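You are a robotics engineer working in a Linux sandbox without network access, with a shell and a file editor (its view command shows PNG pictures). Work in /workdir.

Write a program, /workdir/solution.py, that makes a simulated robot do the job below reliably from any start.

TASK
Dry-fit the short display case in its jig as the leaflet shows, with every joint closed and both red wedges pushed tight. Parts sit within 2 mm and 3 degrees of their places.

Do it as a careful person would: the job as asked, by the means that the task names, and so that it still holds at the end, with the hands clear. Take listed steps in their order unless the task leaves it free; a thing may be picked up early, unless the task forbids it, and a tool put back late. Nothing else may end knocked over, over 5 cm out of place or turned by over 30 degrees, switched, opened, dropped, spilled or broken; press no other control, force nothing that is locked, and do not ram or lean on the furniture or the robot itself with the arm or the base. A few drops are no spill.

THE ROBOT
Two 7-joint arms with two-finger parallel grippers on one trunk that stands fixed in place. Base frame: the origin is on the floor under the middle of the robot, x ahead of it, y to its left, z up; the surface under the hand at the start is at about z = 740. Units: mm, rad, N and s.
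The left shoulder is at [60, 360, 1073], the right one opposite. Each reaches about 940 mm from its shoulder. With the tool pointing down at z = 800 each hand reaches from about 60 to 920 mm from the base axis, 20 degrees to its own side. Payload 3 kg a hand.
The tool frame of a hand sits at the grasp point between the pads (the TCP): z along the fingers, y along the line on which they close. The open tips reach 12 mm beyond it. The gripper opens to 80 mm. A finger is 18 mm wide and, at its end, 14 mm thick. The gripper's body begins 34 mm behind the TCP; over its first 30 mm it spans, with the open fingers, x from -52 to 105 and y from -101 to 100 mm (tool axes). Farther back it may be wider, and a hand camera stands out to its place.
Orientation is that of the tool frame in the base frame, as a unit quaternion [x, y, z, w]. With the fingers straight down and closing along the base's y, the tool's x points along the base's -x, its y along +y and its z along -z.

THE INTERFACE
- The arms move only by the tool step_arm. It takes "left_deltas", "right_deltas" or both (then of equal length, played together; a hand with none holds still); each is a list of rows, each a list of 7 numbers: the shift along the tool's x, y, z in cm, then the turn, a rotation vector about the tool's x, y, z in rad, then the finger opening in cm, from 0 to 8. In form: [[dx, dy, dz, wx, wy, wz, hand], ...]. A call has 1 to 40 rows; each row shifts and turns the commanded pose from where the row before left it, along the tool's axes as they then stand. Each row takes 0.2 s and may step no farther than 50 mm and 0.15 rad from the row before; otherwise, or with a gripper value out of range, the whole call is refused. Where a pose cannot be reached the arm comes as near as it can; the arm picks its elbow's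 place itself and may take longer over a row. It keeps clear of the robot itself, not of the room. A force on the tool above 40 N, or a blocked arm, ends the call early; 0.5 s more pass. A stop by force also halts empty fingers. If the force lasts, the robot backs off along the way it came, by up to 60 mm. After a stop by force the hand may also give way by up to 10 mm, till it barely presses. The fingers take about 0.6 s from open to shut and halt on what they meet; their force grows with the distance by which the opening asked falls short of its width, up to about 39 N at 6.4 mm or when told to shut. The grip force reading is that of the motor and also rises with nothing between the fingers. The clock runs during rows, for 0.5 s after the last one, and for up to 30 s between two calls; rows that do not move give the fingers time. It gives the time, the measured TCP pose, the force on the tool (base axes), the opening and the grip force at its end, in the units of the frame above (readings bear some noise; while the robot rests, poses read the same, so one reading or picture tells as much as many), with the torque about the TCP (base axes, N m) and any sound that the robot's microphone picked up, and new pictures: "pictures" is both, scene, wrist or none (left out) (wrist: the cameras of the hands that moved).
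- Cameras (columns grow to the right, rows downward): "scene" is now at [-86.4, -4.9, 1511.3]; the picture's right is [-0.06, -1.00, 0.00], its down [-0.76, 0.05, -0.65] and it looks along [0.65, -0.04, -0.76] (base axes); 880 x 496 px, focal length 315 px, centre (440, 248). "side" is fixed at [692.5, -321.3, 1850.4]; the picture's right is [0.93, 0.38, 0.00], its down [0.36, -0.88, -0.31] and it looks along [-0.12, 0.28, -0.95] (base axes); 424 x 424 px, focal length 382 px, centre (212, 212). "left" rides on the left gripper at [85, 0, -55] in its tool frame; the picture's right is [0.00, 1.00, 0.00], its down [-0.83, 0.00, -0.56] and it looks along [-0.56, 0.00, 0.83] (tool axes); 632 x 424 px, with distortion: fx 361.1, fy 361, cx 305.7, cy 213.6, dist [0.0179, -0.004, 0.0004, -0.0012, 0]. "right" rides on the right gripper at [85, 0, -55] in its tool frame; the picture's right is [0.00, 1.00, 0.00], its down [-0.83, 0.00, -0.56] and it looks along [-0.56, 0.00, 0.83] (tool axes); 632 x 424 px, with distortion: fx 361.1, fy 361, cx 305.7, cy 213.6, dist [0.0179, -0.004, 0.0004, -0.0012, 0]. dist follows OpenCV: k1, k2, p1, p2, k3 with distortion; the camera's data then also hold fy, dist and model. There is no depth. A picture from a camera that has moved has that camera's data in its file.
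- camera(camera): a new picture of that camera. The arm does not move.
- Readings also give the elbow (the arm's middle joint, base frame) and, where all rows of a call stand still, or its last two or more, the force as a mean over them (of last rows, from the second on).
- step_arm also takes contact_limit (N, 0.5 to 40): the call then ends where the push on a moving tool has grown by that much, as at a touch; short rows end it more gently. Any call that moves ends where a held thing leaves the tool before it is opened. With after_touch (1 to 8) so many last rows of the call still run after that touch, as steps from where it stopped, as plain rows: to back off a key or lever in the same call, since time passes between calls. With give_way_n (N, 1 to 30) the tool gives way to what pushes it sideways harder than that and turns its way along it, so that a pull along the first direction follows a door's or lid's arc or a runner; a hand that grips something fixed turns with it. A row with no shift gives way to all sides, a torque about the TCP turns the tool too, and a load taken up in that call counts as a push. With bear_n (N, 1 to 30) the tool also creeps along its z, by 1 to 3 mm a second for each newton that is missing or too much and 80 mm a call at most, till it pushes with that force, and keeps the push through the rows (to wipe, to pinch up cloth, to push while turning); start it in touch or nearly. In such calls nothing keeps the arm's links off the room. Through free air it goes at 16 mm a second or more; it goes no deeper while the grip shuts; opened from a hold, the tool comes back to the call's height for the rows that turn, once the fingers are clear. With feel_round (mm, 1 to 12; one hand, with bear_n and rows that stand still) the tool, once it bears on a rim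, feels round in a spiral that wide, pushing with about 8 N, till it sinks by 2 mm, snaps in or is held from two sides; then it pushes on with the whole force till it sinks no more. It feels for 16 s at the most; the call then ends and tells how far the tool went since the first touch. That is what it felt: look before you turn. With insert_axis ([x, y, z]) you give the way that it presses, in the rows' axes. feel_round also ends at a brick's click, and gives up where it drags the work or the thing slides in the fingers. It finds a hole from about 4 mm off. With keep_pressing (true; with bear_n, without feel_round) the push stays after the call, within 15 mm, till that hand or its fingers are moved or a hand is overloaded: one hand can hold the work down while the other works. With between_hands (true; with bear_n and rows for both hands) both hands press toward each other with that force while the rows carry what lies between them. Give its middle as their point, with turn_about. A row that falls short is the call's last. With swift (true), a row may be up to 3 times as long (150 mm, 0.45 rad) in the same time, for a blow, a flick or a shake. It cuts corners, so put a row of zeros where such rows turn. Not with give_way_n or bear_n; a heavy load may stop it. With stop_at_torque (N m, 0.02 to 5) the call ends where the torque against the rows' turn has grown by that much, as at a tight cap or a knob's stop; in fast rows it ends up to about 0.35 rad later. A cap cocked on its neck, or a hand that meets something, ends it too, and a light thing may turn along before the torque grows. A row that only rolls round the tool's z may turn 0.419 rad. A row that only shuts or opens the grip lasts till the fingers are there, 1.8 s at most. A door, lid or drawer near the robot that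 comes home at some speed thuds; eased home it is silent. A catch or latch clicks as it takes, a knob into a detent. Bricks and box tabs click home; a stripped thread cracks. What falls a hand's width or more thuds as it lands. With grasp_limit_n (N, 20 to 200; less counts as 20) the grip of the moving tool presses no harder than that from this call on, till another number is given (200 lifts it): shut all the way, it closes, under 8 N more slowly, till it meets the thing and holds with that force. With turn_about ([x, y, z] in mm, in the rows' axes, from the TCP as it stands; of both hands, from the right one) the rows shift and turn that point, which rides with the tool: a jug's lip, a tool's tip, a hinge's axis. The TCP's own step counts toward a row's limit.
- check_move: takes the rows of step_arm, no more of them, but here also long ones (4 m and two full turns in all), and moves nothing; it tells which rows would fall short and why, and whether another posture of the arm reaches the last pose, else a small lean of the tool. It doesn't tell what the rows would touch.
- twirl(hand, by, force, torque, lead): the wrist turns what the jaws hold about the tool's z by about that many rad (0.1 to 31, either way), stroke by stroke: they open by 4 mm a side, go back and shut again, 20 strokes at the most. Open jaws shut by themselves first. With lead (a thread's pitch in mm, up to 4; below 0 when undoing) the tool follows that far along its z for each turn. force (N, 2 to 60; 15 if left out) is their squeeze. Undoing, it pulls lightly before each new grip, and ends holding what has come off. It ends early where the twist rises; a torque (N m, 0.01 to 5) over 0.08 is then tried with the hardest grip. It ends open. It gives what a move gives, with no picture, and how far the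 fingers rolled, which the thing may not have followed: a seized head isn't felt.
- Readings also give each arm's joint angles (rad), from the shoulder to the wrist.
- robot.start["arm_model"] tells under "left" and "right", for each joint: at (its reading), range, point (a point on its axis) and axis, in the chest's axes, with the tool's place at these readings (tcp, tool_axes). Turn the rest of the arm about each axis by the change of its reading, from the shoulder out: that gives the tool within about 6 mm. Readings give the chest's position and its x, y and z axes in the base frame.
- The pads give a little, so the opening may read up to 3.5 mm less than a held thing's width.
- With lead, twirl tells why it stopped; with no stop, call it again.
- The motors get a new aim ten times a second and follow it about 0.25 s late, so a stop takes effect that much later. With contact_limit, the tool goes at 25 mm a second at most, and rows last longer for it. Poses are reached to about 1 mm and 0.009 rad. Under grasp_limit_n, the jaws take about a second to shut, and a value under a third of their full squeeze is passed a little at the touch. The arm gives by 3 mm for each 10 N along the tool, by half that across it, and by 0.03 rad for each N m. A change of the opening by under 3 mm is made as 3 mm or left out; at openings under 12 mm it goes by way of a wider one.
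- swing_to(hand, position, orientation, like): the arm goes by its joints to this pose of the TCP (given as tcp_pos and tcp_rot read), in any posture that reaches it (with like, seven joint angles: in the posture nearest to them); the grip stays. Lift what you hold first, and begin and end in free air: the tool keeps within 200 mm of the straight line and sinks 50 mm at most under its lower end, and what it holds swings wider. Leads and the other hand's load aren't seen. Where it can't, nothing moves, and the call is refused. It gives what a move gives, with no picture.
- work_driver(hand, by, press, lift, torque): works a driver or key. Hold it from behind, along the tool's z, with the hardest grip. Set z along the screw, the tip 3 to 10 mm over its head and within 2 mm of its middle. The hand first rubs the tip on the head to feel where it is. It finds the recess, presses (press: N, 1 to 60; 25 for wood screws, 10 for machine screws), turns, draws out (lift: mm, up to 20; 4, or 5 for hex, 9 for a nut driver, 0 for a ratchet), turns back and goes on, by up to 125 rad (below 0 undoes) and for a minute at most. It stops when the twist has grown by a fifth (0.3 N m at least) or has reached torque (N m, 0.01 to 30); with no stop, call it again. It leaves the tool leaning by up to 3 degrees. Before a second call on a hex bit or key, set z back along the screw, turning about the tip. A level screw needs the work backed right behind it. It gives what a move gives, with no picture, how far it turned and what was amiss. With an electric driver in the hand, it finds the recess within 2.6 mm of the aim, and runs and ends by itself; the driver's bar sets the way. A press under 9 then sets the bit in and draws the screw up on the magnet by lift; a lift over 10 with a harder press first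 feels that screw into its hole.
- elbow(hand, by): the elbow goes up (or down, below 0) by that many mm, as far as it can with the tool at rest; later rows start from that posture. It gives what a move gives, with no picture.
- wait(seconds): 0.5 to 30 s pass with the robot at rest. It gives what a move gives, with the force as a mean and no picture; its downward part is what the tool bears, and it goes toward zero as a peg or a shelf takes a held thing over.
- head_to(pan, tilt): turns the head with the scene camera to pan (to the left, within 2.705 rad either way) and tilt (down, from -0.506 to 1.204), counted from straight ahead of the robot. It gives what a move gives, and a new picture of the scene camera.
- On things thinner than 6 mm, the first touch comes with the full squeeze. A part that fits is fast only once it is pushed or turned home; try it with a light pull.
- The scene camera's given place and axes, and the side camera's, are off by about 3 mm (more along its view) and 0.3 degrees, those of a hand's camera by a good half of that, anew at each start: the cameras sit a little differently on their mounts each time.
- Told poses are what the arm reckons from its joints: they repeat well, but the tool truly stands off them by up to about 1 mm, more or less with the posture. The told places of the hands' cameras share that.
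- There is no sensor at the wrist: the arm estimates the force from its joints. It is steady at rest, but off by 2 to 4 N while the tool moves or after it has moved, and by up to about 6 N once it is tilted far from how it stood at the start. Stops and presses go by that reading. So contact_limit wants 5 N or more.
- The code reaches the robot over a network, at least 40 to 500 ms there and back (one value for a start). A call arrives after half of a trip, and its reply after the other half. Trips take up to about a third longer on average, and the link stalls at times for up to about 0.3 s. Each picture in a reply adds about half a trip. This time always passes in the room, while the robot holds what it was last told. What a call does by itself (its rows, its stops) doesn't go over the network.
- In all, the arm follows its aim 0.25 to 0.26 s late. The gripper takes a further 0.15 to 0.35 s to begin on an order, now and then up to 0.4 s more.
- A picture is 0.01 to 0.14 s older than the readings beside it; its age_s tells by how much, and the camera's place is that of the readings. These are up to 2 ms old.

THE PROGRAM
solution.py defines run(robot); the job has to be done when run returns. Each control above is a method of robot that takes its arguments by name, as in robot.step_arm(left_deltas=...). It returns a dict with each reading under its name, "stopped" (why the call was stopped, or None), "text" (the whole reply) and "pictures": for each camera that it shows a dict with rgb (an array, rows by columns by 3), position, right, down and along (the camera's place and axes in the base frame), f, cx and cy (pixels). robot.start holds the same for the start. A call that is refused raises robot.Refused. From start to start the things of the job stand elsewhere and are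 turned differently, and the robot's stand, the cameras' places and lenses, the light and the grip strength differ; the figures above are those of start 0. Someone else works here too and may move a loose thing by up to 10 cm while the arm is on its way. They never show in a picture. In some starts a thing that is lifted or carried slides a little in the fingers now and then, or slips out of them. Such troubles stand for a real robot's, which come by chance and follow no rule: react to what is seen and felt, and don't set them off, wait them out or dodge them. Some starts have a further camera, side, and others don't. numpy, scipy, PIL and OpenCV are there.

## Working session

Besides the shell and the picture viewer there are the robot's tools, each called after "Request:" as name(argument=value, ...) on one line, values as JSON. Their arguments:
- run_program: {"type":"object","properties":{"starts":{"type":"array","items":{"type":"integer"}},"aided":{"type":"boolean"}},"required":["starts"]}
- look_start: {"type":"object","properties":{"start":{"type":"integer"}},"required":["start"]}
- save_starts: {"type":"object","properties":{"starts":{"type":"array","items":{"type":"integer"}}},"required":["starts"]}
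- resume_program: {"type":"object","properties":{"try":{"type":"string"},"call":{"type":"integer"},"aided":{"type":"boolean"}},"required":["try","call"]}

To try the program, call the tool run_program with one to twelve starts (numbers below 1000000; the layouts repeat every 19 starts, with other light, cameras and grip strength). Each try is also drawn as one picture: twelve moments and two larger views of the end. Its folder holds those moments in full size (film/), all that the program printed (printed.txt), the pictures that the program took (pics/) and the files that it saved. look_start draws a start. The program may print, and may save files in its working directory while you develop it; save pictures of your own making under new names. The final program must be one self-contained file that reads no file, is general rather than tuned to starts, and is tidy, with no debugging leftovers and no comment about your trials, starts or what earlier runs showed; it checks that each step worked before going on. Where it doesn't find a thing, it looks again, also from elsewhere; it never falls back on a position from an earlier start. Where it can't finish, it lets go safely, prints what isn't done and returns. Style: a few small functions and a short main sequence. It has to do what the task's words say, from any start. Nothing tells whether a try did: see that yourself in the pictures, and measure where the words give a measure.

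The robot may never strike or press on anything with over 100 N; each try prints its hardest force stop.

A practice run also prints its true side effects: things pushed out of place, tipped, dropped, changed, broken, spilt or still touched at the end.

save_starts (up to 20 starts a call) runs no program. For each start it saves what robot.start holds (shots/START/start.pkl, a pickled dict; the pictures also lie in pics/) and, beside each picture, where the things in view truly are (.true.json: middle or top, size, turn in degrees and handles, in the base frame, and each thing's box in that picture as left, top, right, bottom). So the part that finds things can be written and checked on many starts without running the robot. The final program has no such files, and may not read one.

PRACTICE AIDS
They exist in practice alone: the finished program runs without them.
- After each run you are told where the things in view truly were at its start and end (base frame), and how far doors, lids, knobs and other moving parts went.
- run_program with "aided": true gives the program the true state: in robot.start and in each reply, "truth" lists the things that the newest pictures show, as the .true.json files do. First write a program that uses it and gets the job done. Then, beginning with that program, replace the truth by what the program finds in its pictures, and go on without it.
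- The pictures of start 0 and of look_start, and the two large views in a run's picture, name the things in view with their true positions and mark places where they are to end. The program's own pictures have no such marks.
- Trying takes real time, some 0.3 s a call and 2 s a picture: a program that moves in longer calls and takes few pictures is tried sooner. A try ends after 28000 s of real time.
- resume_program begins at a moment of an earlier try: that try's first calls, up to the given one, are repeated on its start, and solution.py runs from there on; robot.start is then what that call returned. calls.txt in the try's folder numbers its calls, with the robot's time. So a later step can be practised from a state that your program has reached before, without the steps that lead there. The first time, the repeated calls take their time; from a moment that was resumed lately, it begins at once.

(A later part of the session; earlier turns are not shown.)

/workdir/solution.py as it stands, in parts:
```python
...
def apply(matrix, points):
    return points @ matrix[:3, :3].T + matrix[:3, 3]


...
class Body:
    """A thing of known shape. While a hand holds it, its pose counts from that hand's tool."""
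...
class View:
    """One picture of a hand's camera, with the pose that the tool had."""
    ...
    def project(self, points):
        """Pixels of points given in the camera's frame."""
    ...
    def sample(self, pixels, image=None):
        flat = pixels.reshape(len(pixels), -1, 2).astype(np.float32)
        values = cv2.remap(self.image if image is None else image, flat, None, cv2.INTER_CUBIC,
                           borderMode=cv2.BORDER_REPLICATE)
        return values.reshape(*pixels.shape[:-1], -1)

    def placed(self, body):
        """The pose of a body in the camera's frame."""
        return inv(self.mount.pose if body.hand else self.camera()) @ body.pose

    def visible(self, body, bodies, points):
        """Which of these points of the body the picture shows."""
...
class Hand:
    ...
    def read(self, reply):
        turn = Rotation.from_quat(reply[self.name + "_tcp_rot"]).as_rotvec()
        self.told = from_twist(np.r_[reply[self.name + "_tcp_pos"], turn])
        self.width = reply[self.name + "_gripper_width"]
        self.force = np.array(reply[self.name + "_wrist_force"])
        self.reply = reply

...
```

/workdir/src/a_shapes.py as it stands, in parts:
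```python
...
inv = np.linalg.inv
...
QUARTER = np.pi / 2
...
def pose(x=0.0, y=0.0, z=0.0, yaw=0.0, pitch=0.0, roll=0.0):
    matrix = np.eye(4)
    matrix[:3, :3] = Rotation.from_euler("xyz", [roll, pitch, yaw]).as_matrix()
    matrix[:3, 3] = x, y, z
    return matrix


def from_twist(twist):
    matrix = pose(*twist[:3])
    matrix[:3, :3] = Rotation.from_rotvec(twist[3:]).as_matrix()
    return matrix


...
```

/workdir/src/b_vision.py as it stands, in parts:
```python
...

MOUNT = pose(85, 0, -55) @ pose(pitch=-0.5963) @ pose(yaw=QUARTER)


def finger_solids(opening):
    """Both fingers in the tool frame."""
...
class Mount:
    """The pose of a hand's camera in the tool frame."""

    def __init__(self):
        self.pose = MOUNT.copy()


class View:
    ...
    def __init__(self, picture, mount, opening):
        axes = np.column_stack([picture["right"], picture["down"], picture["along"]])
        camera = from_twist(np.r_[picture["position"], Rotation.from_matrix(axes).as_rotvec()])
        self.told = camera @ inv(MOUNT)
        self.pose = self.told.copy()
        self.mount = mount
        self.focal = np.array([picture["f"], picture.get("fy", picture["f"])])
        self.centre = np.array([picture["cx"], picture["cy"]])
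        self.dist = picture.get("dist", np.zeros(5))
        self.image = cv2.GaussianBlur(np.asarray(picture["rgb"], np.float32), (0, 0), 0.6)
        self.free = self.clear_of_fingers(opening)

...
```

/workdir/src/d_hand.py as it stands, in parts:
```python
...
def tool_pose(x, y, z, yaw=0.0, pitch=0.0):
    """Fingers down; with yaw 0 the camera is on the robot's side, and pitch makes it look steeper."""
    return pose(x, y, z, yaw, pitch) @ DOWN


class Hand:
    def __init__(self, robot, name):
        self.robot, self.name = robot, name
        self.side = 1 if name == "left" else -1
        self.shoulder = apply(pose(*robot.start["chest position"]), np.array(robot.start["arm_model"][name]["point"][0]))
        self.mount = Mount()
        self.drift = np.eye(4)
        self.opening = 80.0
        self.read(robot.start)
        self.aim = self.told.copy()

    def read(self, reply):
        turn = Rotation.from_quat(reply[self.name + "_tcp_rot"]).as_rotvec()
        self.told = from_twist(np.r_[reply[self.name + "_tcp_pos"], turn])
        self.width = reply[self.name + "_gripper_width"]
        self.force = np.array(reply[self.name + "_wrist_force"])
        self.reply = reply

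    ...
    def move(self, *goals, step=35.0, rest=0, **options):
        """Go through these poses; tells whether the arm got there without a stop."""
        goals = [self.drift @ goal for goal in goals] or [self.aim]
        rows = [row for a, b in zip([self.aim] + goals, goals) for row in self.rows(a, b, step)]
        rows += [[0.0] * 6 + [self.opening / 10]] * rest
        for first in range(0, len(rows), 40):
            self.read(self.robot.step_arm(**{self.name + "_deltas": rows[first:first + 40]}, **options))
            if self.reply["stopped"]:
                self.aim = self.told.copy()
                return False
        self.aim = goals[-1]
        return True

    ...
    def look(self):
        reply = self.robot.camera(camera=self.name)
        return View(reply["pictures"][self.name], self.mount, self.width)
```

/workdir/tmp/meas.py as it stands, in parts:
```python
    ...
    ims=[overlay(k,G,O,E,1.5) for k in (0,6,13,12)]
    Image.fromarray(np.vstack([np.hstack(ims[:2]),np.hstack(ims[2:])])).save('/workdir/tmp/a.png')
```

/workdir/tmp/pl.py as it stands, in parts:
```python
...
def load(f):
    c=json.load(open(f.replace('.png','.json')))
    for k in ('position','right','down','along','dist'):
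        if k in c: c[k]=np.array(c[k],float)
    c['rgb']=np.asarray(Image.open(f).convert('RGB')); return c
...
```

```bash
cd /workdir/src; python3 - <<'E'
s=open('b_vision.py').read()
s=s.replace('''MOUNT = pose(85, 0, -55) @ pose(pitch=-0.5963) @ pose(yaw=QUARTER)


''','''def camera_pose(picture):
    axes = np.column_stack([picture["right"], picture["down"], picture["along"]])
    return from_twist(np.r_[picture["position"], Rotation.from_matrix(axes).as_rotvec()])


''')
s=s.replace('''    """The pose of a hand's camera in the tool frame."""

    def __init__(self):
        self.pose = MOUNT.copy()
''','''    """The pose of a hand's camera in the tool frame, as told and as found."""

    def __init__(self, told):
        self.told, self.pose = told, told.copy()
''')
s=s.replace('''        axes = np.column_stack([picture["right"], picture["down"], picture["along"]])
        camera = from_twist(np.r_[picture["position"], Rotation.from_matrix(axes).as_rotvec()])
        self.told = camera @ inv(MOUNT)
''','''        self.told = camera_pose(picture) @ inv(mount.told)
''')
open('b_vision.py','w').write(s)
s=open('d_hand.py').read()
s=s.replace("        self.mount = Mount()\n","")
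s=s.replace("        self.aim = self.told.copy()\n\n    def read","        self.aim = self.told.copy()\n        self.mount = Mount(inv(self.told) @ camera_pose(robot.start[\"pictures\"][name]))\n\n    def read")
s=s.replace('''if self.reply["stopped"]:''','''if self.reply["stopped"] or "out of reach" in self.reply["text"]:''')
open('d_hand.py','w').write(s)
E
cat > x_survey.py <<'E'

def run(robot):
    L,R=Hand(robot,'left'),Hand(robot,'right')
    R.move(tool_pose(380,-520,1120))
    for h,ys in ((L,(100,350,600)),(R,(-420,-190,20))):
        pts=[(500,y) for y in ys]+[(660,y) for y in ys[::-1]]
        for x,y in pts:
            ok=h.move(tool_pose(x,y,1060,0,0.3),rest=1,step=48); h.look()
            if not ok: print(h.name,x,y,'short')
        for p in (tool_pose(560,80,960,-h.side*QUARTER,0.35),tool_pose(500,80,900,0,0),tool_pose(560,80,960,0,0.6)):
            if not h.move(p,rest=1,step=48): print(h.name,p[:3,3],'short')
            h.look()
        h.move(tool_pose(380,h.side*520,1120),step=48)
E
cat a_shapes.py b_vision.py d_hand.py x_survey.py > ../solution.py
```

```text
(no output)
```

Request:
run_program(starts=[1,2,3,5,6,7,9,12,14,15,16,17])

```text
start 1: the program ran to its end; ended at 58 s after 39 calls; force stops 0; side effects: none; picture: runs/006_start1/film.png
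truly, at the start (base frame, mm): grooved cherry side middle [695.0, 129.0, 766.0], turned -81.0 degrees; grooved cherry side middle [735.0, -268.0, 766.0], turned -84.0 degrees; cherry end piece middle [515.0, 284.0, 766.0], turned 95.0 degrees; red wedge middle [389.0, -248.0, 752.0], turned 90.0 degrees; cherry end piece middle [466.0, -155.0, 766.0], turned -89.0 degrees; red wedge middle [619.0, -307.0, 752.0], turned 100.0 degrees; walnut back board middle [513.0, 540.0, 759.0], turned -97.0 degrees; walnut back board middle [504.0, 463.0, 759.0], turned -97.0 degrees; walnut back board middle [495.0, 385.0, 759.0], turned -97.0 degrees; walnut back board middle [687.0, 520.0, 759.0], turned -97.0 degrees; walnut back board middle [678.0, 443.0, 759.0], turned -97.0 degrees; walnut back board middle [669.0, 365.0, 759.0], turned -97.0 degrees; short maple divider middle [508.0, -213.0, 769.0], turned -91.0 degrees; short maple divider middle [507.0, -243.0, 769.0], turned -91.0 degrees; short maple divider middle [507.0, -273.0, 769.0], turned -91.0 degrees; short maple divider middle [507.0, -303.0, 769.0], turned -91.0 degrees
truly, at the end (base frame, mm): grooved cherry side middle [695.0, 129.0, 766.0], turned -81.0 degrees; grooved cherry side middle [735.0, -268.0, 766.0], turned -84.0 degrees; cherry end piece middle [515.0, 284.0, 766.0], turned 95.0 degrees; red wedge middle [389.0, -248.0, 752.0], turned 90.0 degrees; cherry end piece middle [466.0, -155.0, 766.0], turned -89.0 degrees; red wedge middle [619.0, -307.0, 752.0], turned 100.0 degrees; walnut back board middle [513.0, 540.0, 759.0], turned -97.0 degrees; walnut back board middle [504.0, 463.0, 759.0], turned -97.0 degrees; walnut back board middle [495.0, 385.0, 759.0], turned -97.0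 degrees; walnut back board middle [687.0, 520.0, 759.0], turned -97.0 degrees; walnut back board middle [678.0, 443.0, 759.0], turned -97.0 degrees; walnut back board middle [669.0, 365.0, 759.0], turned -97.0 degrees; short maple divider middle [508.0, -213.0, 769.0], turned -91.0 degrees; short maple divider middle [507.0, -243.0, 769.0], turned -91.0 degrees; short maple divider middle [507.0, -273.0, 769.0], turned -91.0 degrees; short maple divider middle [507.0, -303.0, 769.0], turned -91.0 degrees

start 2: the program ran to its end; ended at 63 s after 39 calls; force stops 0; side effects: none; picture: runs/006_start2/film.png
truly, at the start (base frame, mm): grooved cherry side middle [792.0, 79.0, 766.0], turned -89.0 degrees; grooved cherry side middle [841.0, 48.0, 766.0], turned 92.0 degrees; cherry end piece middle [703.0, 310.0, 766.0], turned 74.0 degrees; red wedge middle [911.0, -172.0, 752.0], turned -53.0 degrees; cherry end piece middle [645.0, -189.0, 766.0], turned -87.0 degrees; red wedge middle [719.0, -397.0, 752.0], turned 123.0 degrees; walnut back board middle [584.0, 552.0, 759.0], turned -92.0 degrees; walnut back board middle [582.0, 474.0, 759.0], turned -92.0 degrees; walnut back board middle [579.0, 396.0, 759.0], turned -92.0 degrees; walnut back board middle [759.0, 546.0, 759.0], turned -92.0 degrees; walnut back board middle [757.0, 468.0, 759.0], turned -92.0 degrees; walnut back board middle [754.0, 390.0, 759.0], turned -92.0 degrees; short maple divider middle [537.0, -233.0, 769.0], turned -91.0 degrees; short maple divider middle [536.0, -263.0, 769.0], turned -91.0 degrees; short maple divider middle [536.0, -293.0, 769.0], turned -91.0 degrees; short maple divider middle [535.0, -323.0, 769.0], turned -91.0 degrees
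truly, at the end (base frame, mm): grooved cherry side middle [792.0, 79.0, 766.0], turned -89.0 degrees; grooved cherry side middle [841.0, 48.0, 766.0], turned 92.0 degrees; cherry end piece middle [703.0, 310.0, 766.0], turned 74.0 degrees; red wedge middle [911.0, -172.0, 752.0], turned -53.0 degrees; cherry end piece middle [645.0, -189.0, 766.0], turned -87.0 degrees; red wedge middle [719.0, -397.0, 752.0], turned 123.0 degrees; walnut back board middle [584.0, 552.0, 759.0], turned -92.0 degrees; walnut back board middle [582.0, 474.0, 759.0], turned -92.0 degrees; walnut back board middle [579.0, 396.0, 759.0], turned -92.0 degrees; walnut back board middle [759.0, 546.0, 759.0], turned -92.0 degrees; walnut back board middle [757.0, 468.0, 759.0], turned -92.0 degrees; walnut back board middle [754.0, 390.0, 759.0], turned -92.0 degrees; short maple divider middle [537.0, -233.0, 769.0], turned -91.0 degrees; short maple divider middle [536.0, -263.0, 769.0], turned -91.0 degrees; short maple divider middle [536.0, -293.0, 769.0], turned -91.0 degrees; short maple divider middle [535.0, -323.0, 769.0], turned -91.0 degrees

start 3: the program ran to its end; ended at 60 s after 39 calls; force stops 0; side effects: none; picture: runs/006_start3/film.png
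truly, at the start (base frame, mm): grooved cherry side middle [676.0, 81.0, 766.0], turned 98.0 degrees; grooved cherry side middle [759.0, 163.0, 766.0], turned 96.0 degrees; cherry end piece middle [601.0, 347.0, 766.0], turned -114.0 degrees; red wedge middle [765.0, -160.0, 752.0], turned -29.0 degrees; cherry end piece middle [509.0, -118.0, 766.0], turned -85.0 degrees; red wedge middle [678.0, -279.0, 752.0], turned 33.0 degrees; walnut back board middle [493.0, 597.0, 759.0], turned -82.0 degrees; walnut back board middle [503.0, 519.0, 759.0], turned -82.0 degrees; walnut back board middle [514.0, 442.0, 759.0], turned -82.0 degrees; walnut back board middle [666.0, 620.0, 759.0], turned -82.0 degrees; walnut back board middle [677.0, 543.0, 759.0], turned -82.0 degrees; walnut back board middle [687.0, 466.0, 759.0], turned -82.0 degrees; short maple divider middle [521.0, -176.0, 769.0], turned -80.0 degrees; short maple divider middle [526.0, -206.0, 769.0], turned -80.0 degrees; short maple divider middle [531.0, -236.0, 769.0], turned -80.0 degrees; short maple divider middle [536.0, -265.0, 769.0], turned -80.0 degrees
truly, at the end (base frame, mm): grooved cherry side middle [676.0, 81.0, 766.0], turned 98.0 degrees; grooved cherry side middle [759.0, 163.0, 766.0], turned 96.0 degrees; cherry end piece middle [601.0, 347.0, 766.0], turned -114.0 degrees; red wedge middle [765.0, -160.0, 752.0], turned -29.0 degrees; cherry end piece middle [509.0, -118.0, 766.0], turned -85.0 degrees; red wedge middle [678.0, -279.0, 752.0], turned 33.0 degrees; walnut back board middle [493.0, 597.0, 759.0], turned -82.0 degrees; walnut back board middle [503.0, 519.0, 759.0], turned -82.0 degrees; walnut back board middle [514.0, 442.0, 759.0], turned -82.0 degrees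; walnut back board middle [666.0, 620.0, 759.0], turned -82.0 degrees; walnut back board middle [677.0, 543.0, 759.0], turned -82.0 degrees; walnut back board middle [687.0, 466.0, 759.0], turned -82.0 degrees; short maple divider middle [521.0, -176.0, 769.0], turned -80.0 degrees; short maple divider middle [526.0, -206.0, 769.0], turned -80.0 degrees; short maple divider middle [531.0, -236.0, 769.0], turned -80.0 degrees; short maple divider middle [536.0, -265.0, 769.0], turned -80.0 degrees

start 5: the program ran to its end; ended at 64 s after 39 calls; force stops 0; side effects: none; picture: runs/006_start5/film.png
truly, at the start (base frame, mm): grooved cherry side middle [722.0, 77.0, 766.0], turned -89.0 degrees; grooved cherry side middle [791.0, 166.0, 766.0], turned 103.0 degrees; cherry end piece middle [632.0, 290.0, 766.0], turned 94.0 degrees; red wedge middle [807.0, -120.0, 752.0], turned 72.0 degrees; cherry end piece middle [798.0, -352.0, 766.0], turned -86.0 degrees; red wedge middle [729.0, -251.0, 752.0], turned 116.0 degrees; walnut back board middle [511.0, 539.0, 759.0], turned -91.0 degrees; walnut back board middle [510.0, 461.0, 759.0], turned -91.0 degrees; walnut back board middle [509.0, 383.0, 759.0], turned -91.0 degrees; walnut back board middle [686.0, 536.0, 759.0], turned -91.0 degrees; walnut back board middle [685.0, 458.0, 759.0], turned -91.0 degrees; walnut back board middle [684.0, 380.0, 759.0], turned -91.0 degrees; short maple divider middle [565.0, -224.0, 769.0], turned -107.0 degrees; short maple divider middle [557.0, -253.0, 769.0], turned -107.0 degrees; short maple divider middle [548.0, -281.0, 769.0], turned -107.0 degrees; short maple divider middle [540.0, -310.0, 769.0], turned -107.0 degrees
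truly, at the end (base frame, mm): grooved cherry side middle [722.0, 77.0, 766.0], turned -89.0 degrees; grooved cherry side middle [791.0, 166.0, 766.0], turned 103.0 degrees; cherry end piece middle [632.0, 290.0, 766.0], turned 94.0 degrees; red wedge middle [807.0, -120.0, 752.0], turned 72.0 degrees; cherry end piece middle [798.0, -352.0, 766.0], turned -86.0 degrees; red wedge middle [729.0, -251.0, 752.0], turned 116.0 degrees; walnut back board middle [511.0, 539.0, 759.0], turned -91.0 degrees; walnut back board middle [510.0, 461.0, 759.0], turned -91.0 degrees; walnut back board middle [509.0, 383.0, 759.0], turned -91.0 degrees; walnut back board middle [686.0, 536.0, 759.0], turned -91.0 degrees; walnut back board middle [685.0, 458.0, 759.0], turned -91.0 degrees; walnut back board middle [684.0, 380.0, 759.0], turned -91.0 degrees; short maple divider middle [565.0, -224.0, 769.0], turned -107.0 degrees; short maple divider middle [557.0, -253.0, 769.0], turned -107.0 degrees; short maple divider middle [548.0, -281.0, 769.0], turned -107.0 degrees; short maple divider middle [540.0, -310.0, 769.0], turned -107.0 degrees

start 6: the program ran to its end; ended at 67 s after 39 calls; force stops 0; side effects: none; picture: runs/006_start6/film.png
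truly, at the start (base frame, mm): grooved cherry side middle [692.0, 134.0, 766.0], turned -82.0 degrees; grooved cherry side middle [761.0, 40.0, 766.0], turned -88.0 degrees; cherry end piece middle [630.0, 677.0, 766.0], turned 100.0 degrees; red wedge middle [659.0, -105.0, 752.0], turned 33.0 degrees; cherry end piece middle [511.0, -152.0, 766.0], turned -103.0 degrees; red wedge middle [766.0, -238.0, 752.0], turned 7.0 degrees; walnut back board middle [548.0, 528.0, 759.0], turned -84.0 degrees; walnut back board middle [556.0, 450.0, 759.0], turned -84.0 degrees; walnut back board middle [565.0, 373.0, 759.0], turned -84.0 degrees; walnut back board middle [722.0, 547.0, 759.0], turned -84.0 degrees; walnut back board middle [730.0, 469.0, 759.0], turned -84.0 degrees; walnut back board middle [739.0, 392.0, 759.0], turned -84.0 degrees; short maple divider middle [561.0, -225.0, 769.0], turned -80.0 degrees; short maple divider middle [566.0, -254.0, 769.0], turned -80.0 degrees; short maple divider middle [571.0, -284.0, 769.0], turned -80.0 degrees; short maple divider middle [576.0, -313.0, 769.0], turned -80.0 degrees
truly, at the end (base frame, mm): grooved cherry side middle [692.0, 134.0, 766.0], turned -82.0 degrees; grooved cherry side middle [761.0, 40.0, 766.0], turned -88.0 degrees; cherry end piece middle [630.0, 677.0, 766.0], turned 100.0 degrees; red wedge middle [659.0, -105.0, 752.0], turned 33.0 degrees; cherry end piece middle [511.0, -152.0, 766.0], turned -103.0 degrees; red wedge middle [766.0, -238.0, 752.0], turned 7.0 degrees; walnut back board middle [548.0, 528.0, 759.0], turned -84.0 degrees; walnut back board middle [556.0, 450.0, 759.0], turned -84.0 degrees; walnut back board middle [565.0, 373.0, 759.0], turned -84.0 degrees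; walnut back board middle [722.0, 547.0, 759.0], turned -84.0 degrees; walnut back board middle [730.0, 469.0, 759.0], turned -84.0 degrees; walnut back board middle [739.0, 392.0, 759.0], turned -84.0 degrees; short maple divider middle [561.0, -225.0, 769.0], turned -80.0 degrees; short maple divider middle [566.0, -254.0, 769.0], turned -80.0 degrees; short maple divider middle [571.0, -284.0, 769.0], turned -80.0 degrees; short maple divider middle [576.0, -313.0, 769.0], turned -80.0 degrees

start 7: the program ran to its end; ended at 52 s after 39 calls; force stops 0; side effects: none; picture: runs/006_start7/film.png
truly, at the start (base frame, mm): grooved cherry side middle [630.0, 100.0, 766.0], turned -87.0 degrees; grooved cherry side middle [692.0, 68.0, 766.0], turned 93.0 degrees; cherry end piece middle [472.0, 344.0, 766.0], turned 85.0 degrees; red wedge middle [635.0, -169.0, 752.0], turned 29.0 degrees; cherry end piece middle [562.0, -369.0, 766.0], turned -177.0 degrees; red wedge middle [727.0, -297.0, 752.0], turned 142.0 degrees; walnut back board middle [503.0, 584.0, 759.0], turned -83.0 degrees; walnut back board middle [513.0, 506.0, 759.0], turned -83.0 degrees; walnut back board middle [523.0, 429.0, 759.0], turned -83.0 degrees; walnut back board middle [677.0, 605.0, 759.0], turned -83.0 degrees; walnut back board middle [687.0, 528.0, 759.0], turned -83.0 degrees; walnut back board middle [696.0, 451.0, 759.0], turned -83.0 degrees; short maple divider middle [435.0, -142.0, 769.0], turned -83.0 degrees; short maple divider middle [439.0, -172.0, 769.0], turned -83.0 degrees; short maple divider middle [443.0, -202.0, 769.0], turned -83.0 degrees; short maple divider middle [447.0, -232.0, 769.0], turned -83.0 degrees
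truly, at the end (base frame, mm): grooved cherry side middle [630.0, 100.0, 766.0], turned -87.0 degrees; grooved cherry side middle [692.0, 68.0, 766.0], turned 93.0 degrees; cherry end piece middle [472.0, 344.0, 766.0], turned 85.0 degrees; red wedge middle [635.0, -169.0, 752.0], turned 29.0 degrees; cherry end piece middle [562.0, -369.0, 766.0], turned -177.0 degrees; red wedge middle [727.0, -297.0, 752.0], turned 142.0 degrees; walnut back board middle [503.0, 584.0, 759.0], turned -83.0 degrees; walnut back board middle [513.0, 506.0, 759.0], turned -83.0 degrees; walnut back board middle [523.0, 429.0, 759.0], turned -83.0 degrees; walnut back board middle [677.0, 605.0, 759.0], turned -83.0 degrees; walnut back board middle [687.0, 528.0, 759.0], turned -83.0 degrees; walnut back board middle [696.0, 451.0, 759.0], turned -83.0 degrees; short maple divider middle [435.0, -142.0, 769.0], turned -83.0 degrees; short maple divider middle [439.0, -172.0, 769.0], turned -83.0 degrees; short maple divider middle [443.0, -202.0, 769.0], turned -83.0 degrees; short maple divider middle [447.0, -232.0, 769.0], turned -83.0 degrees

start 9: the program ran to its end; ended at 70 s after 39 calls; force stops 0; side effects: none; picture: runs/006_start9/film.png
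truly, at the start (base frame, mm): grooved cherry side middle [781.0, -5.0, 766.0], turned -90.0 degrees; grooved cherry side middle [836.0, -123.0, 766.0], turned 88.0 degrees; cherry end piece middle [885.0, 276.0, 766.0], turned -7.0 degrees; red wedge middle [717.0, -292.0, 752.0], turned -90.0 degrees; cherry end piece middle [560.0, -219.0, 766.0], turned -100.0 degrees; red wedge middle [747.0, -461.0, 752.0], turned -173.0 degrees; walnut back board middle [561.0, 505.0, 759.0], turned -91.0 degrees; walnut back board middle [560.0, 427.0, 759.0], turned -91.0 degrees; walnut back board middle [559.0, 349.0, 759.0], turned -91.0 degrees; walnut back board middle [736.0, 502.0, 759.0], turned -91.0 degrees; walnut back board middle [735.0, 424.0, 759.0], turned -91.0 degrees; walnut back board middle [734.0, 346.0, 759.0], turned -91.0 degrees; short maple divider middle [593.0, -274.0, 769.0], turned -86.0 degrees; short maple divider middle [595.0, -304.0, 769.0], turned -86.0 degrees; short maple divider middle [598.0, -334.0, 769.0], turned -86.0 degrees; short maple divider middle [600.0, -364.0, 769.0], turned -86.0 degrees
truly, at the end (base frame, mm): grooved cherry side middle [781.0, -5.0, 766.0], turned -90.0 degrees; grooved cherry side middle [836.0, -123.0, 766.0], turned 88.0 degrees; cherry end piece middle [885.0, 276.0, 766.0], turned -7.0 degrees; red wedge middle [717.0, -292.0, 752.0], turned -90.0 degrees; cherry end piece middle [560.0, -219.0, 766.0], turned -100.0 degrees; red wedge middle [747.0, -461.0, 752.0], turned -173.0 degrees; walnut back board middle [561.0, 505.0, 759.0], turned -91.0 degrees; walnut back board middle [560.0, 427.0, 759.0], turned -91.0 degrees; walnut back board middle [559.0, 349.0, 759.0], turned -91.0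 degrees; walnut back board middle [736.0, 502.0, 759.0], turned -91.0 degrees; walnut back board middle [735.0, 424.0, 759.0], turned -91.0 degrees; walnut back board middle [734.0, 346.0, 759.0], turned -91.0 degrees; short maple divider middle [593.0, -274.0, 769.0], turned -86.0 degrees; short maple divider middle [595.0, -304.0, 769.0], turned -86.0 degrees; short maple divider middle [598.0, -334.0, 769.0], turned -86.0 degrees; short maple divider middle [600.0, -364.0, 769.0], turned -86.0 degrees

start 12: the program ran to its end; ended at 73 s after 39 calls; force stops 0; side effects: none; picture: runs/006_start12/film.png
truly, at the start (base frame, mm): grooved cherry side middle [786.0, 100.0, 766.0], turned 81.0 degrees; grooved cherry side middle [856.0, 368.0, 766.0], turned -91.0 degrees; cherry end piece middle [624.0, 347.0, 766.0], turned 89.0 degrees; red wedge middle [825.0, -157.0, 752.0], turned -14.0 degrees; cherry end piece middle [853.0, -268.0, 766.0], turned -139.0 degrees; red wedge middle [526.0, -252.0, 752.0], turned -149.0 degrees; walnut back board middle [569.0, 571.0, 759.0], turned -93.0 degrees; walnut back board middle [565.0, 493.0, 759.0], turned -93.0 degrees; walnut back board middle [561.0, 415.0, 759.0], turned -93.0 degrees; walnut back board middle [743.0, 563.0, 759.0], turned -93.0 degrees; walnut back board middle [740.0, 485.0, 759.0], turned -93.0 degrees; walnut back board middle [736.0, 407.0, 759.0], turned -93.0 degrees; short maple divider middle [667.0, -123.0, 769.0], turned -90.0 degrees; short maple divider middle [667.0, -153.0, 769.0], turned -90.0 degrees; short maple divider middle [667.0, -183.0, 769.0], turned -90.0 degrees; short maple divider middle [667.0, -213.0, 769.0], turned -90.0 degrees
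truly, at the end (base frame, mm): grooved cherry side middle [786.0, 100.0, 766.0], turned 81.0 degrees; grooved cherry side middle [856.0, 368.0, 766.0], turned -91.0 degrees; cherry end piece middle [624.0, 347.0, 766.0], turned 89.0 degrees; red wedge middle [825.0, -157.0, 752.0], turned -14.0 degrees; cherry end piece middle [853.0, -268.0, 766.0], turned -139.0 degrees; red wedge middle [526.0, -252.0, 752.0], turned -149.0 degrees; walnut back board middle [569.0, 571.0, 759.0], turned -93.0 degrees; walnut back board middle [565.0, 493.0, 759.0], turned -93.0 degrees; walnut back board middle [561.0, 415.0, 759.0], turned -93.0 degrees; walnut back board middle [743.0, 563.0, 759.0], turned -93.0 degrees; walnut back board middle [740.0, 485.0, 759.0], turned -93.0 degrees; walnut back board middle [736.0, 407.0, 759.0], turned -93.0 degrees; short maple divider middle [667.0, -123.0, 769.0], turned -90.0 degrees; short maple divider middle [667.0, -153.0, 769.0], turned -90.0 degrees; short maple divider middle [667.0, -183.0, 769.0], turned -90.0 degrees; short maple divider middle [667.0, -213.0, 769.0], turned -90.0 degrees

start 14: the program ran to its end; ended at 53 s after 39 calls; force stops 0; side effects: none; picture: runs/006_start14/film.png
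truly, at the start (base frame, mm): grooved cherry side middle [726.0, 78.0, 766.0], turned -90.0 degrees; grooved cherry side middle [773.0, 47.0, 766.0], turned -93.0 degrees; cherry end piece middle [731.0, 287.0, 766.0], turned 86.0 degrees; red wedge middle [723.0, -193.0, 752.0], turned 22.0 degrees; cherry end piece middle [690.0, -457.0, 766.0], turned 14.0 degrees; red wedge middle [839.0, -234.0, 752.0], turned -98.0 degrees; walnut back board middle [585.0, 547.0, 759.0], turned -95.0 degrees; walnut back board middle [578.0, 469.0, 759.0], turned -95.0 degrees; walnut back board middle [571.0, 391.0, 759.0], turned -95.0 degrees; walnut back board middle [759.0, 531.0, 759.0], turned -95.0 degrees; walnut back board middle [752.0, 453.0, 759.0], turned -95.0 degrees; walnut back board middle [745.0, 376.0, 759.0], turned -95.0 degrees; short maple divider middle [518.0, -280.0, 769.0], turned -75.0 degrees; short maple divider middle [526.0, -309.0, 769.0], turned -75.0 degrees; short maple divider middle [534.0, -338.0, 769.0], turned -75.0 degrees; short maple divider middle [541.0, -367.0, 769.0], turned -75.0 degrees
truly, at the end (base frame, mm): grooved cherry side middle [726.0, 78.0, 766.0], turned -90.0 degrees; grooved cherry side middle [773.0, 47.0, 766.0], turned -93.0 degrees; cherry end piece middle [731.0, 287.0, 766.0], turned 86.0 degrees; red wedge middle [723.0, -193.0, 752.0], turned 22.0 degrees; cherry end piece middle [690.0, -457.0, 766.0], turned 14.0 degrees; red wedge middle [839.0, -234.0, 752.0], turned -98.0 degrees; walnut back board middle [585.0, 547.0, 759.0], turned -95.0 degrees; walnut back board middle [578.0, 469.0, 759.0], turned -95.0 degrees; walnut back board middle [571.0, 391.0, 759.0], turned -95.0 degrees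; walnut back board middle [759.0, 531.0, 759.0], turned -95.0 degrees; walnut back board middle [752.0, 453.0, 759.0], turned -95.0 degrees; walnut back board middle [745.0, 376.0, 759.0], turned -95.0 degrees; short maple divider middle [518.0, -280.0, 769.0], turned -75.0 degrees; short maple divider middle [526.0, -309.0, 769.0], turned -75.0 degrees; short maple divider middle [534.0, -338.0, 769.0], turned -75.0 degrees; short maple divider middle [541.0, -367.0, 769.0], turned -75.0 degrees

start 15: the program ran to its end; ended at 53 s after 39 calls; force stops 0; side effects: none; picture: runs/006_start15/film.png
truly, at the start (base frame, mm): grooved cherry side middle [429.0, -33.0, 766.0], turned -92.0 degrees; grooved cherry side middle [784.0, -13.0, 766.0], turned 93.0 degrees; cherry end piece middle [617.0, 334.0, 766.0], turned 94.0 degrees; red wedge middle [740.0, -237.0, 752.0], turned 136.0 degrees; cherry end piece middle [556.0, -137.0, 766.0], turned -85.0 degrees; red wedge middle [713.0, -366.0, 752.0], turned -87.0 degrees; walnut back board middle [572.0, 616.0, 759.0], turned -105.0 degrees; walnut back board middle [553.0, 541.0, 759.0], turned -105.0 degrees; walnut back board middle [533.0, 465.0, 759.0], turned -105.0 degrees; walnut back board middle [742.0, 572.0, 759.0], turned -105.0 degrees; walnut back board middle [722.0, 497.0, 759.0], turned -105.0 degrees; walnut back board middle [702.0, 421.0, 759.0], turned -105.0 degrees; short maple divider middle [546.0, -184.0, 769.0], turned -87.0 degrees; short maple divider middle [547.0, -214.0, 769.0], turned -87.0 degrees; short maple divider middle [549.0, -244.0, 769.0], turned -87.0 degrees; short maple divider middle [550.0, -274.0, 769.0], turned -87.0 degrees
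truly, at the end (base frame, mm): grooved cherry side middle [429.0, -33.0, 766.0], turned -92.0 degrees; grooved cherry side middle [784.0, -13.0, 766.0], turned 93.0 degrees; cherry end piece middle [617.0, 334.0, 766.0], turned 94.0 degrees; red wedge middle [740.0, -237.0, 752.0], turned 136.0 degrees; cherry end piece middle [556.0, -137.0, 766.0], turned -85.0 degrees; red wedge middle [713.0, -366.0, 752.0], turned -87.0 degrees; walnut back board middle [572.0, 616.0, 759.0], turned -105.0 degrees; walnut back board middle [553.0, 541.0, 759.0], turned -105.0 degrees; walnut back board middle [533.0, 465.0, 759.0], turned -105.0 degrees; walnut back board middle [742.0, 572.0, 759.0], turned -105.0 degrees; walnut back board middle [722.0, 497.0, 759.0], turned -105.0 degrees; walnut back board middle [702.0, 421.0, 759.0], turned -105.0 degrees; short maple divider middle [546.0, -184.0, 769.0], turned -87.0 degrees; short maple divider middle [547.0, -214.0, 769.0], turned -87.0 degrees; short maple divider middle [549.0, -244.0, 769.0], turned -87.0 degrees; short maple divider middle [550.0, -274.0, 769.0], turned -87.0 degrees

start 16: the program ran to its end; ended at 60 s after 39 calls; force stops 0; side effects: none; picture: runs/006_start16/film.png
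truly, at the start (base frame, mm): grooved cherry side middle [685.0, 178.0, 766.0], turned -85.0 degrees; grooved cherry side middle [758.0, 151.0, 766.0], turned 89.0 degrees; cherry end piece middle [480.0, 384.0, 766.0], turned 89.0 degrees; red wedge middle [676.0, -222.0, 752.0], turned 162.0 degrees; cherry end piece middle [491.0, -59.0, 766.0], turned -89.0 degrees; red wedge middle [665.0, -106.0, 752.0], turned 175.0 degrees; walnut back board middle [528.0, 609.0, 759.0], turned -90.0 degrees; walnut back board middle [529.0, 531.0, 759.0], turned -90.0 degrees; walnut back board middle [529.0, 453.0, 759.0], turned -90.0 degrees; walnut back board middle [703.0, 610.0, 759.0], turned -90.0 degrees; walnut back board middle [704.0, 532.0, 759.0], turned -90.0 degrees; walnut back board middle [704.0, 454.0, 759.0], turned -90.0 degrees; short maple divider middle [498.0, -164.0, 769.0], turned -105.0 degrees; short maple divider middle [490.0, -193.0, 769.0], turned -105.0 degrees; short maple divider middle [483.0, -222.0, 769.0], turned -105.0 degrees; short maple divider middle [475.0, -251.0, 769.0], turned -105.0 degrees
truly, at the end (base frame, mm): grooved cherry side middle [685.0, 178.0, 766.0], turned -85.0 degrees; grooved cherry side middle [758.0, 151.0, 766.0], turned 89.0 degrees; cherry end piece middle [480.0, 384.0, 766.0], turned 89.0 degrees; red wedge middle [676.0, -222.0, 752.0], turned 162.0 degrees; cherry end piece middle [491.0, -59.0, 766.0], turned -89.0 degrees; red wedge middle [665.0, -106.0, 752.0], turned 175.0 degrees; walnut back board middle [528.0, 609.0, 759.0], turned -90.0 degrees; walnut back board middle [529.0, 531.0, 759.0], turned -90.0 degrees; walnut back board middle [529.0, 453.0, 759.0], turned -90.0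 degrees; walnut back board middle [703.0, 610.0, 759.0], turned -90.0 degrees; walnut back board middle [704.0, 532.0, 759.0], turned -90.0 degrees; walnut back board middle [704.0, 454.0, 759.0], turned -90.0 degrees; short maple divider middle [498.0, -164.0, 769.0], turned -105.0 degrees; short maple divider middle [490.0, -193.0, 769.0], turned -105.0 degrees; short maple divider middle [483.0, -222.0, 769.0], turned -105.0 degrees; short maple divider middle [475.0, -251.0, 769.0], turned -105.0 degrees

start 17: the program ran to its end; ended at 49 s after 39 calls; force stops 0; side effects: none; picture: runs/006_start17/film.png
truly, at the start (base frame, mm): grooved cherry side middle [779.0, -11.0, 766.0], turned -95.0 degrees; grooved cherry side middle [829.0, -5.0, 766.0], turned 89.0 degrees; cherry end piece middle [741.0, 237.0, 766.0], turned -98.0 degrees; red wedge middle [828.0, -277.0, 752.0], turned -106.0 degrees; cherry end piece middle [617.0, -229.0, 766.0], turned -89.0 degrees; red wedge middle [747.0, -303.0, 752.0], turned -77.0 degrees; walnut back board middle [556.0, 474.0, 759.0], turned -79.0 degrees; walnut back board middle [571.0, 397.0, 759.0], turned -79.0 degrees; walnut back board middle [586.0, 321.0, 759.0], turned -79.0 degrees; walnut back board middle [727.0, 508.0, 759.0], turned -79.0 degrees; walnut back board middle [742.0, 432.0, 759.0], turned -79.0 degrees; walnut back board middle [758.0, 355.0, 759.0], turned -79.0 degrees; short maple divider middle [587.0, -275.0, 769.0], turned -92.0 degrees; short maple divider middle [586.0, -305.0, 769.0], turned -92.0 degrees; short maple divider middle [586.0, -335.0, 769.0], turned -92.0 degrees; short maple divider middle [585.0, -365.0, 769.0], turned -92.0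 degrees
truly, at the end (base frame, mm): grooved cherry side middle [779.0, -11.0, 766.0], turned -95.0 degrees; grooved cherry side middle [829.0, -5.0, 766.0], turned 89.0 degrees; cherry end piece middle [741.0, 237.0, 766.0], turned -98.0 degrees; red wedge middle [828.0, -277.0, 752.0], turned -106.0 degrees; cherry end piece middle [617.0, -229.0, 766.0], turned -89.0 degrees; red wedge middle [747.0, -303.0, 752.0], turned -77.0 degrees; walnut back board middle [556.0, 474.0, 759.0], turned -79.0 degrees; walnut back board middle [571.0, 397.0, 759.0], turned -79.0 degrees; walnut back board middle [586.0, 321.0, 759.0], turned -79.0 degrees; walnut back board middle [727.0, 508.0, 759.0], turned -79.0 degrees; walnut back board middle [742.0, 432.0, 759.0], turned -79.0 degrees; walnut back board middle [758.0, 355.0, 759.0], turned -79.0 degrees; short maple divider middle [587.0, -275.0, 769.0], turned -92.0 degrees; short maple divider middle [586.0, -305.0, 769.0], turned -92.0 degrees; short maple divider middle [586.0, -335.0, 769.0], turned -92.0 degrees; short maple divider middle [585.0, -365.0, 769.0], turned -92.0 degrees
```

```bash
ls /workdir/runs
```

```text
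002_start0
003_start0
004_start0
005_start0
006_start1
006_start12
006_start14
006_start15
006_start16
006_start17
006_start2
006_start3
006_start5
006_start6
006_start7
006_start9
```

```bash
cd /workdir
cat > tmp/dev.py <<'E'
import sys,json,glob,pickle,time,numpy as np,cv2
from PIL import Image
np.set_printoptions(precision=2,suppress=True,linewidth=170)
import os
for f in ('a_shapes','b_vision','c_find','d_hand'):
    if os.path.exists(f'/workdir/src/{f}.py'): exec(compile(open(f'/workdir/src/{f}.py').read(),f,'exec'))
def loadpic(f):
    c=json.load(open(f.replace('.png','.json')))
    for k in ('position','right','down','along','dist'):
        if k in c: c[k]=np.array(c[k],float)
    c['rgb']=np.asarray(Image.open(f).convert('RGB')); return c
KIND={'grooved cherry side':('side',0),'cherry end piece':('end',-90),'red wedge':('wedge',0),'walnut back board':('board',90),'short maple divider':('divider',90)}
def truth(s):
    T=json.load(open(f'/workdir/shots/{s%19}/pics/000_scene.true.json'))['things']
    return [Body(KIND[t['name']][0],pose(*t['centre'][:2],t['foot_top_z'][0],np.radians(t['yaw']+KIND[t['name']][1]))) for t in T]
def loadviews(run,s,n=9):
    d=pickle.load(open(f'/workdir/shots/{s}/start.pkl','rb')); out={}
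    for h in('left','right'):
        T=from_twist(np.r_[d[h+'_tcp_pos'],Rotation.from_quat(d[h+'_tcp_rot']).as_rotvec()])
        m=Mount(inv(T)@camera_pose(d['pictures'][h]))
        out[h]=[View(loadpic(f),m,80.1) for f in sorted(glob.glob(f'{run}/pics/*_{h}.png'))[1:1+n]]
    return out
def draw(view,bodies,sc=2,gamma=.75):
    im=cv2.resize(((view.image.clip(0,255)/255)**gamma*255).astype('uint8'),None,fx=sc,fy=sc,interpolation=cv2.INTER_CUBIC)
    for b in bodies:
        seen=view.visible(b,bodies,b.shape.points)
        for p in view.project(apply(view.placed(b),b.shape.points[seen])): cv2.circle(im,tuple(int(v) for v in ((p+.5)*sc-.5).round()),1 if sc>=2 else 0,(0,255,255),-1)
    return im[::-1,::-1]
def sheet(ims,cols,out='/workdir/tmp/a.png'):
    ims=list(ims)
    while len(ims)%cols: ims.append(np.zeros_like(ims[0]))
    Image.fromarray(np.vstack([np.hstack(ims[i:i+cols]) for i in range(0,len(ims),cols)])).save(out)
STARTS=[1,2,3,5,6,7,9,12,14,15,16,17]
E
cd tmp; python3 - <<'E'
from dev import *
ims=[]
for s in STARTS:
    V=loadviews(f'/workdir/runs/006_start{s}',s); T=truth(s)
    for h in V:
        cols={}
        for v in V[h][:6]:
            for b in T:
                P=np.array([[x,b.shape.high[1]*.3,b.shape.high[2]] for x in np.linspace(-.6,.6,9)*b.shape.high[0]])
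                seen=v.visible(b,T,P)
                if seen.any(): cols.setdefault(b.kind,[]).extend(v.sample(v.project(apply(v.placed(b),P[seen]))[None])[0])
        px=np.vstack([v.image[v.free][::7] for v in V[h][:6]]); tab=np.median(px,0)
        def rel(c):
            l=np.log(np.median(c,0)/tab); return '%5.2f %5.2f %5.2f'%(l[0]-l[1],l[1]-l[2],l.mean())
        print(s,h[0],tab.round(),' | '.join(k[0]+' '+rel(cols[k]) for k in ('side','wedge','board','divider') if k in cols))
    if s in(2,12): ims+=[(v.image.clip(0,255)).astype('uint8')[::-1,::-1] for v in (V['left'][0],V['left'][3],V['right'][3])]
sheet(ims,3)
E
```

```text
1 l [93. 87. 80.] s  0.48  0.36  0.11 | b  0.29  0.17 -0.35
1 r [97. 95. 94.] s  0.47  0.38  0.07 | w  0.93  0.27 -0.27 | b  0.33  0.23 -0.41 | d  0.09  0.15  0.53
2 l [76. 78. 75.] s  0.48  0.37  0.22 | b  0.29  0.15 -0.35
2 r [85. 85. 83.] s  0.45  0.37  0.13 | w  0.97  0.31 -0.25 | b  0.32  0.24 -0.47 | d  0.09  0.16  0.63
3 l [103.  98.  93.] s  0.48  0.37  0.11 | w  0.98  0.26 -0.24 | b  0.30  0.16 -0.37 | d  0.13  0.16  0.24
3 r [106. 103. 108.] s  0.45  0.41  0.15 | w  0.94  0.32 -0.28 | d  0.14  0.26  0.11
5 l [87. 85. 86.] s  0.48  0.39  0.14 | w  0.99  0.28 -0.29 | b  0.29  0.18 -0.37
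5 r [91. 90. 93.] s  0.48  0.39  0.11 | w  0.99  0.33 -0.26 | b  0.33  0.24 -0.47 | d  0.10  0.17  0.61
6 l [78. 85. 89.] s  0.50  0.36  0.17 | w  0.98  0.26 -0.23 | b  0.32  0.19 -0.37
6 r [85. 88. 95.] s  0.50  0.41  0.15 | w  0.98  0.31 -0.24 | b  0.33  0.23 -0.32 | d  0.11  0.19  0.61
7 l [83. 85. 86.] s  0.49  0.36  0.08 | w  0.99  0.25 -0.31 | b  0.30  0.16 -0.35 | d  0.14  0.20 -0.05
7 r [105. 106. 115.] s  0.44  0.40  0.16 | w  0.94  0.31 -0.25 | d  0.18  0.29 -0.02
9 l [78. 78. 75.] s  0.49  0.39  0.17 | b  0.30  0.20 -0.34
9 r [107.  97.  86.] s  0.44  0.36  0.01 | w  0.94  0.28 -0.34 | b  0.28  0.20 -0.50 | d  0.09  0.17  0.23
12 l [77. 79. 82.] s  0.48  0.35  0.20 | w  1.00  0.25 -0.25 | b  0.29  0.15 -0.30 | d  0.12  0.17  0.35
12 r [86. 85. 92.] s  0.47  0.42  0.22 | w  0.94  0.27 -0.22 | b  0.32  0.27 -0.29 | d  0.10  0.20  0.52
14 l [93. 98. 99.] s  0.49  0.38  0.11 | w  0.99  0.29 -0.29 | b  0.31  0.19 -0.34
14 r [126. 124. 125.] s  0.44  0.41  0.10 | w  0.92  0.28 -0.21 | b  0.30  0.22 -0.33 | d  0.05  0.15  0.62
15 l [77. 76. 76.] s  0.51  0.38  0.18 | w  1.03  0.31 -0.20 | b  0.32  0.19 -0.37 | d  0.11  0.16  0.64
15 r [85. 79. 76.] s  0.47  0.40  0.11 | w  0.99  0.32 -0.29 | b  0.30  0.23 -0.42 | d  0.07  0.18  0.53
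16 l [92. 91. 90.] s  0.47  0.37  0.12 | w  0.94  0.25 -0.15 | b  0.29  0.17 -0.38 | d  0.08  0.14  0.66
16 r [105. 107. 113.] s  0.47  0.44  0.08 | w  0.91  0.31 -0.29 | d  0.09  0.19  0.53
17 l [86. 89. 87.] s  0.46  0.35  0.22 | b  0.28  0.17 -0.32
17 r [101. 102.  98.] s  0.46  0.37  0.10 | w  0.93  0.29 -0.26 | b  0.28  0.20 -0.41 | d  0.10  0.16  0.43
```

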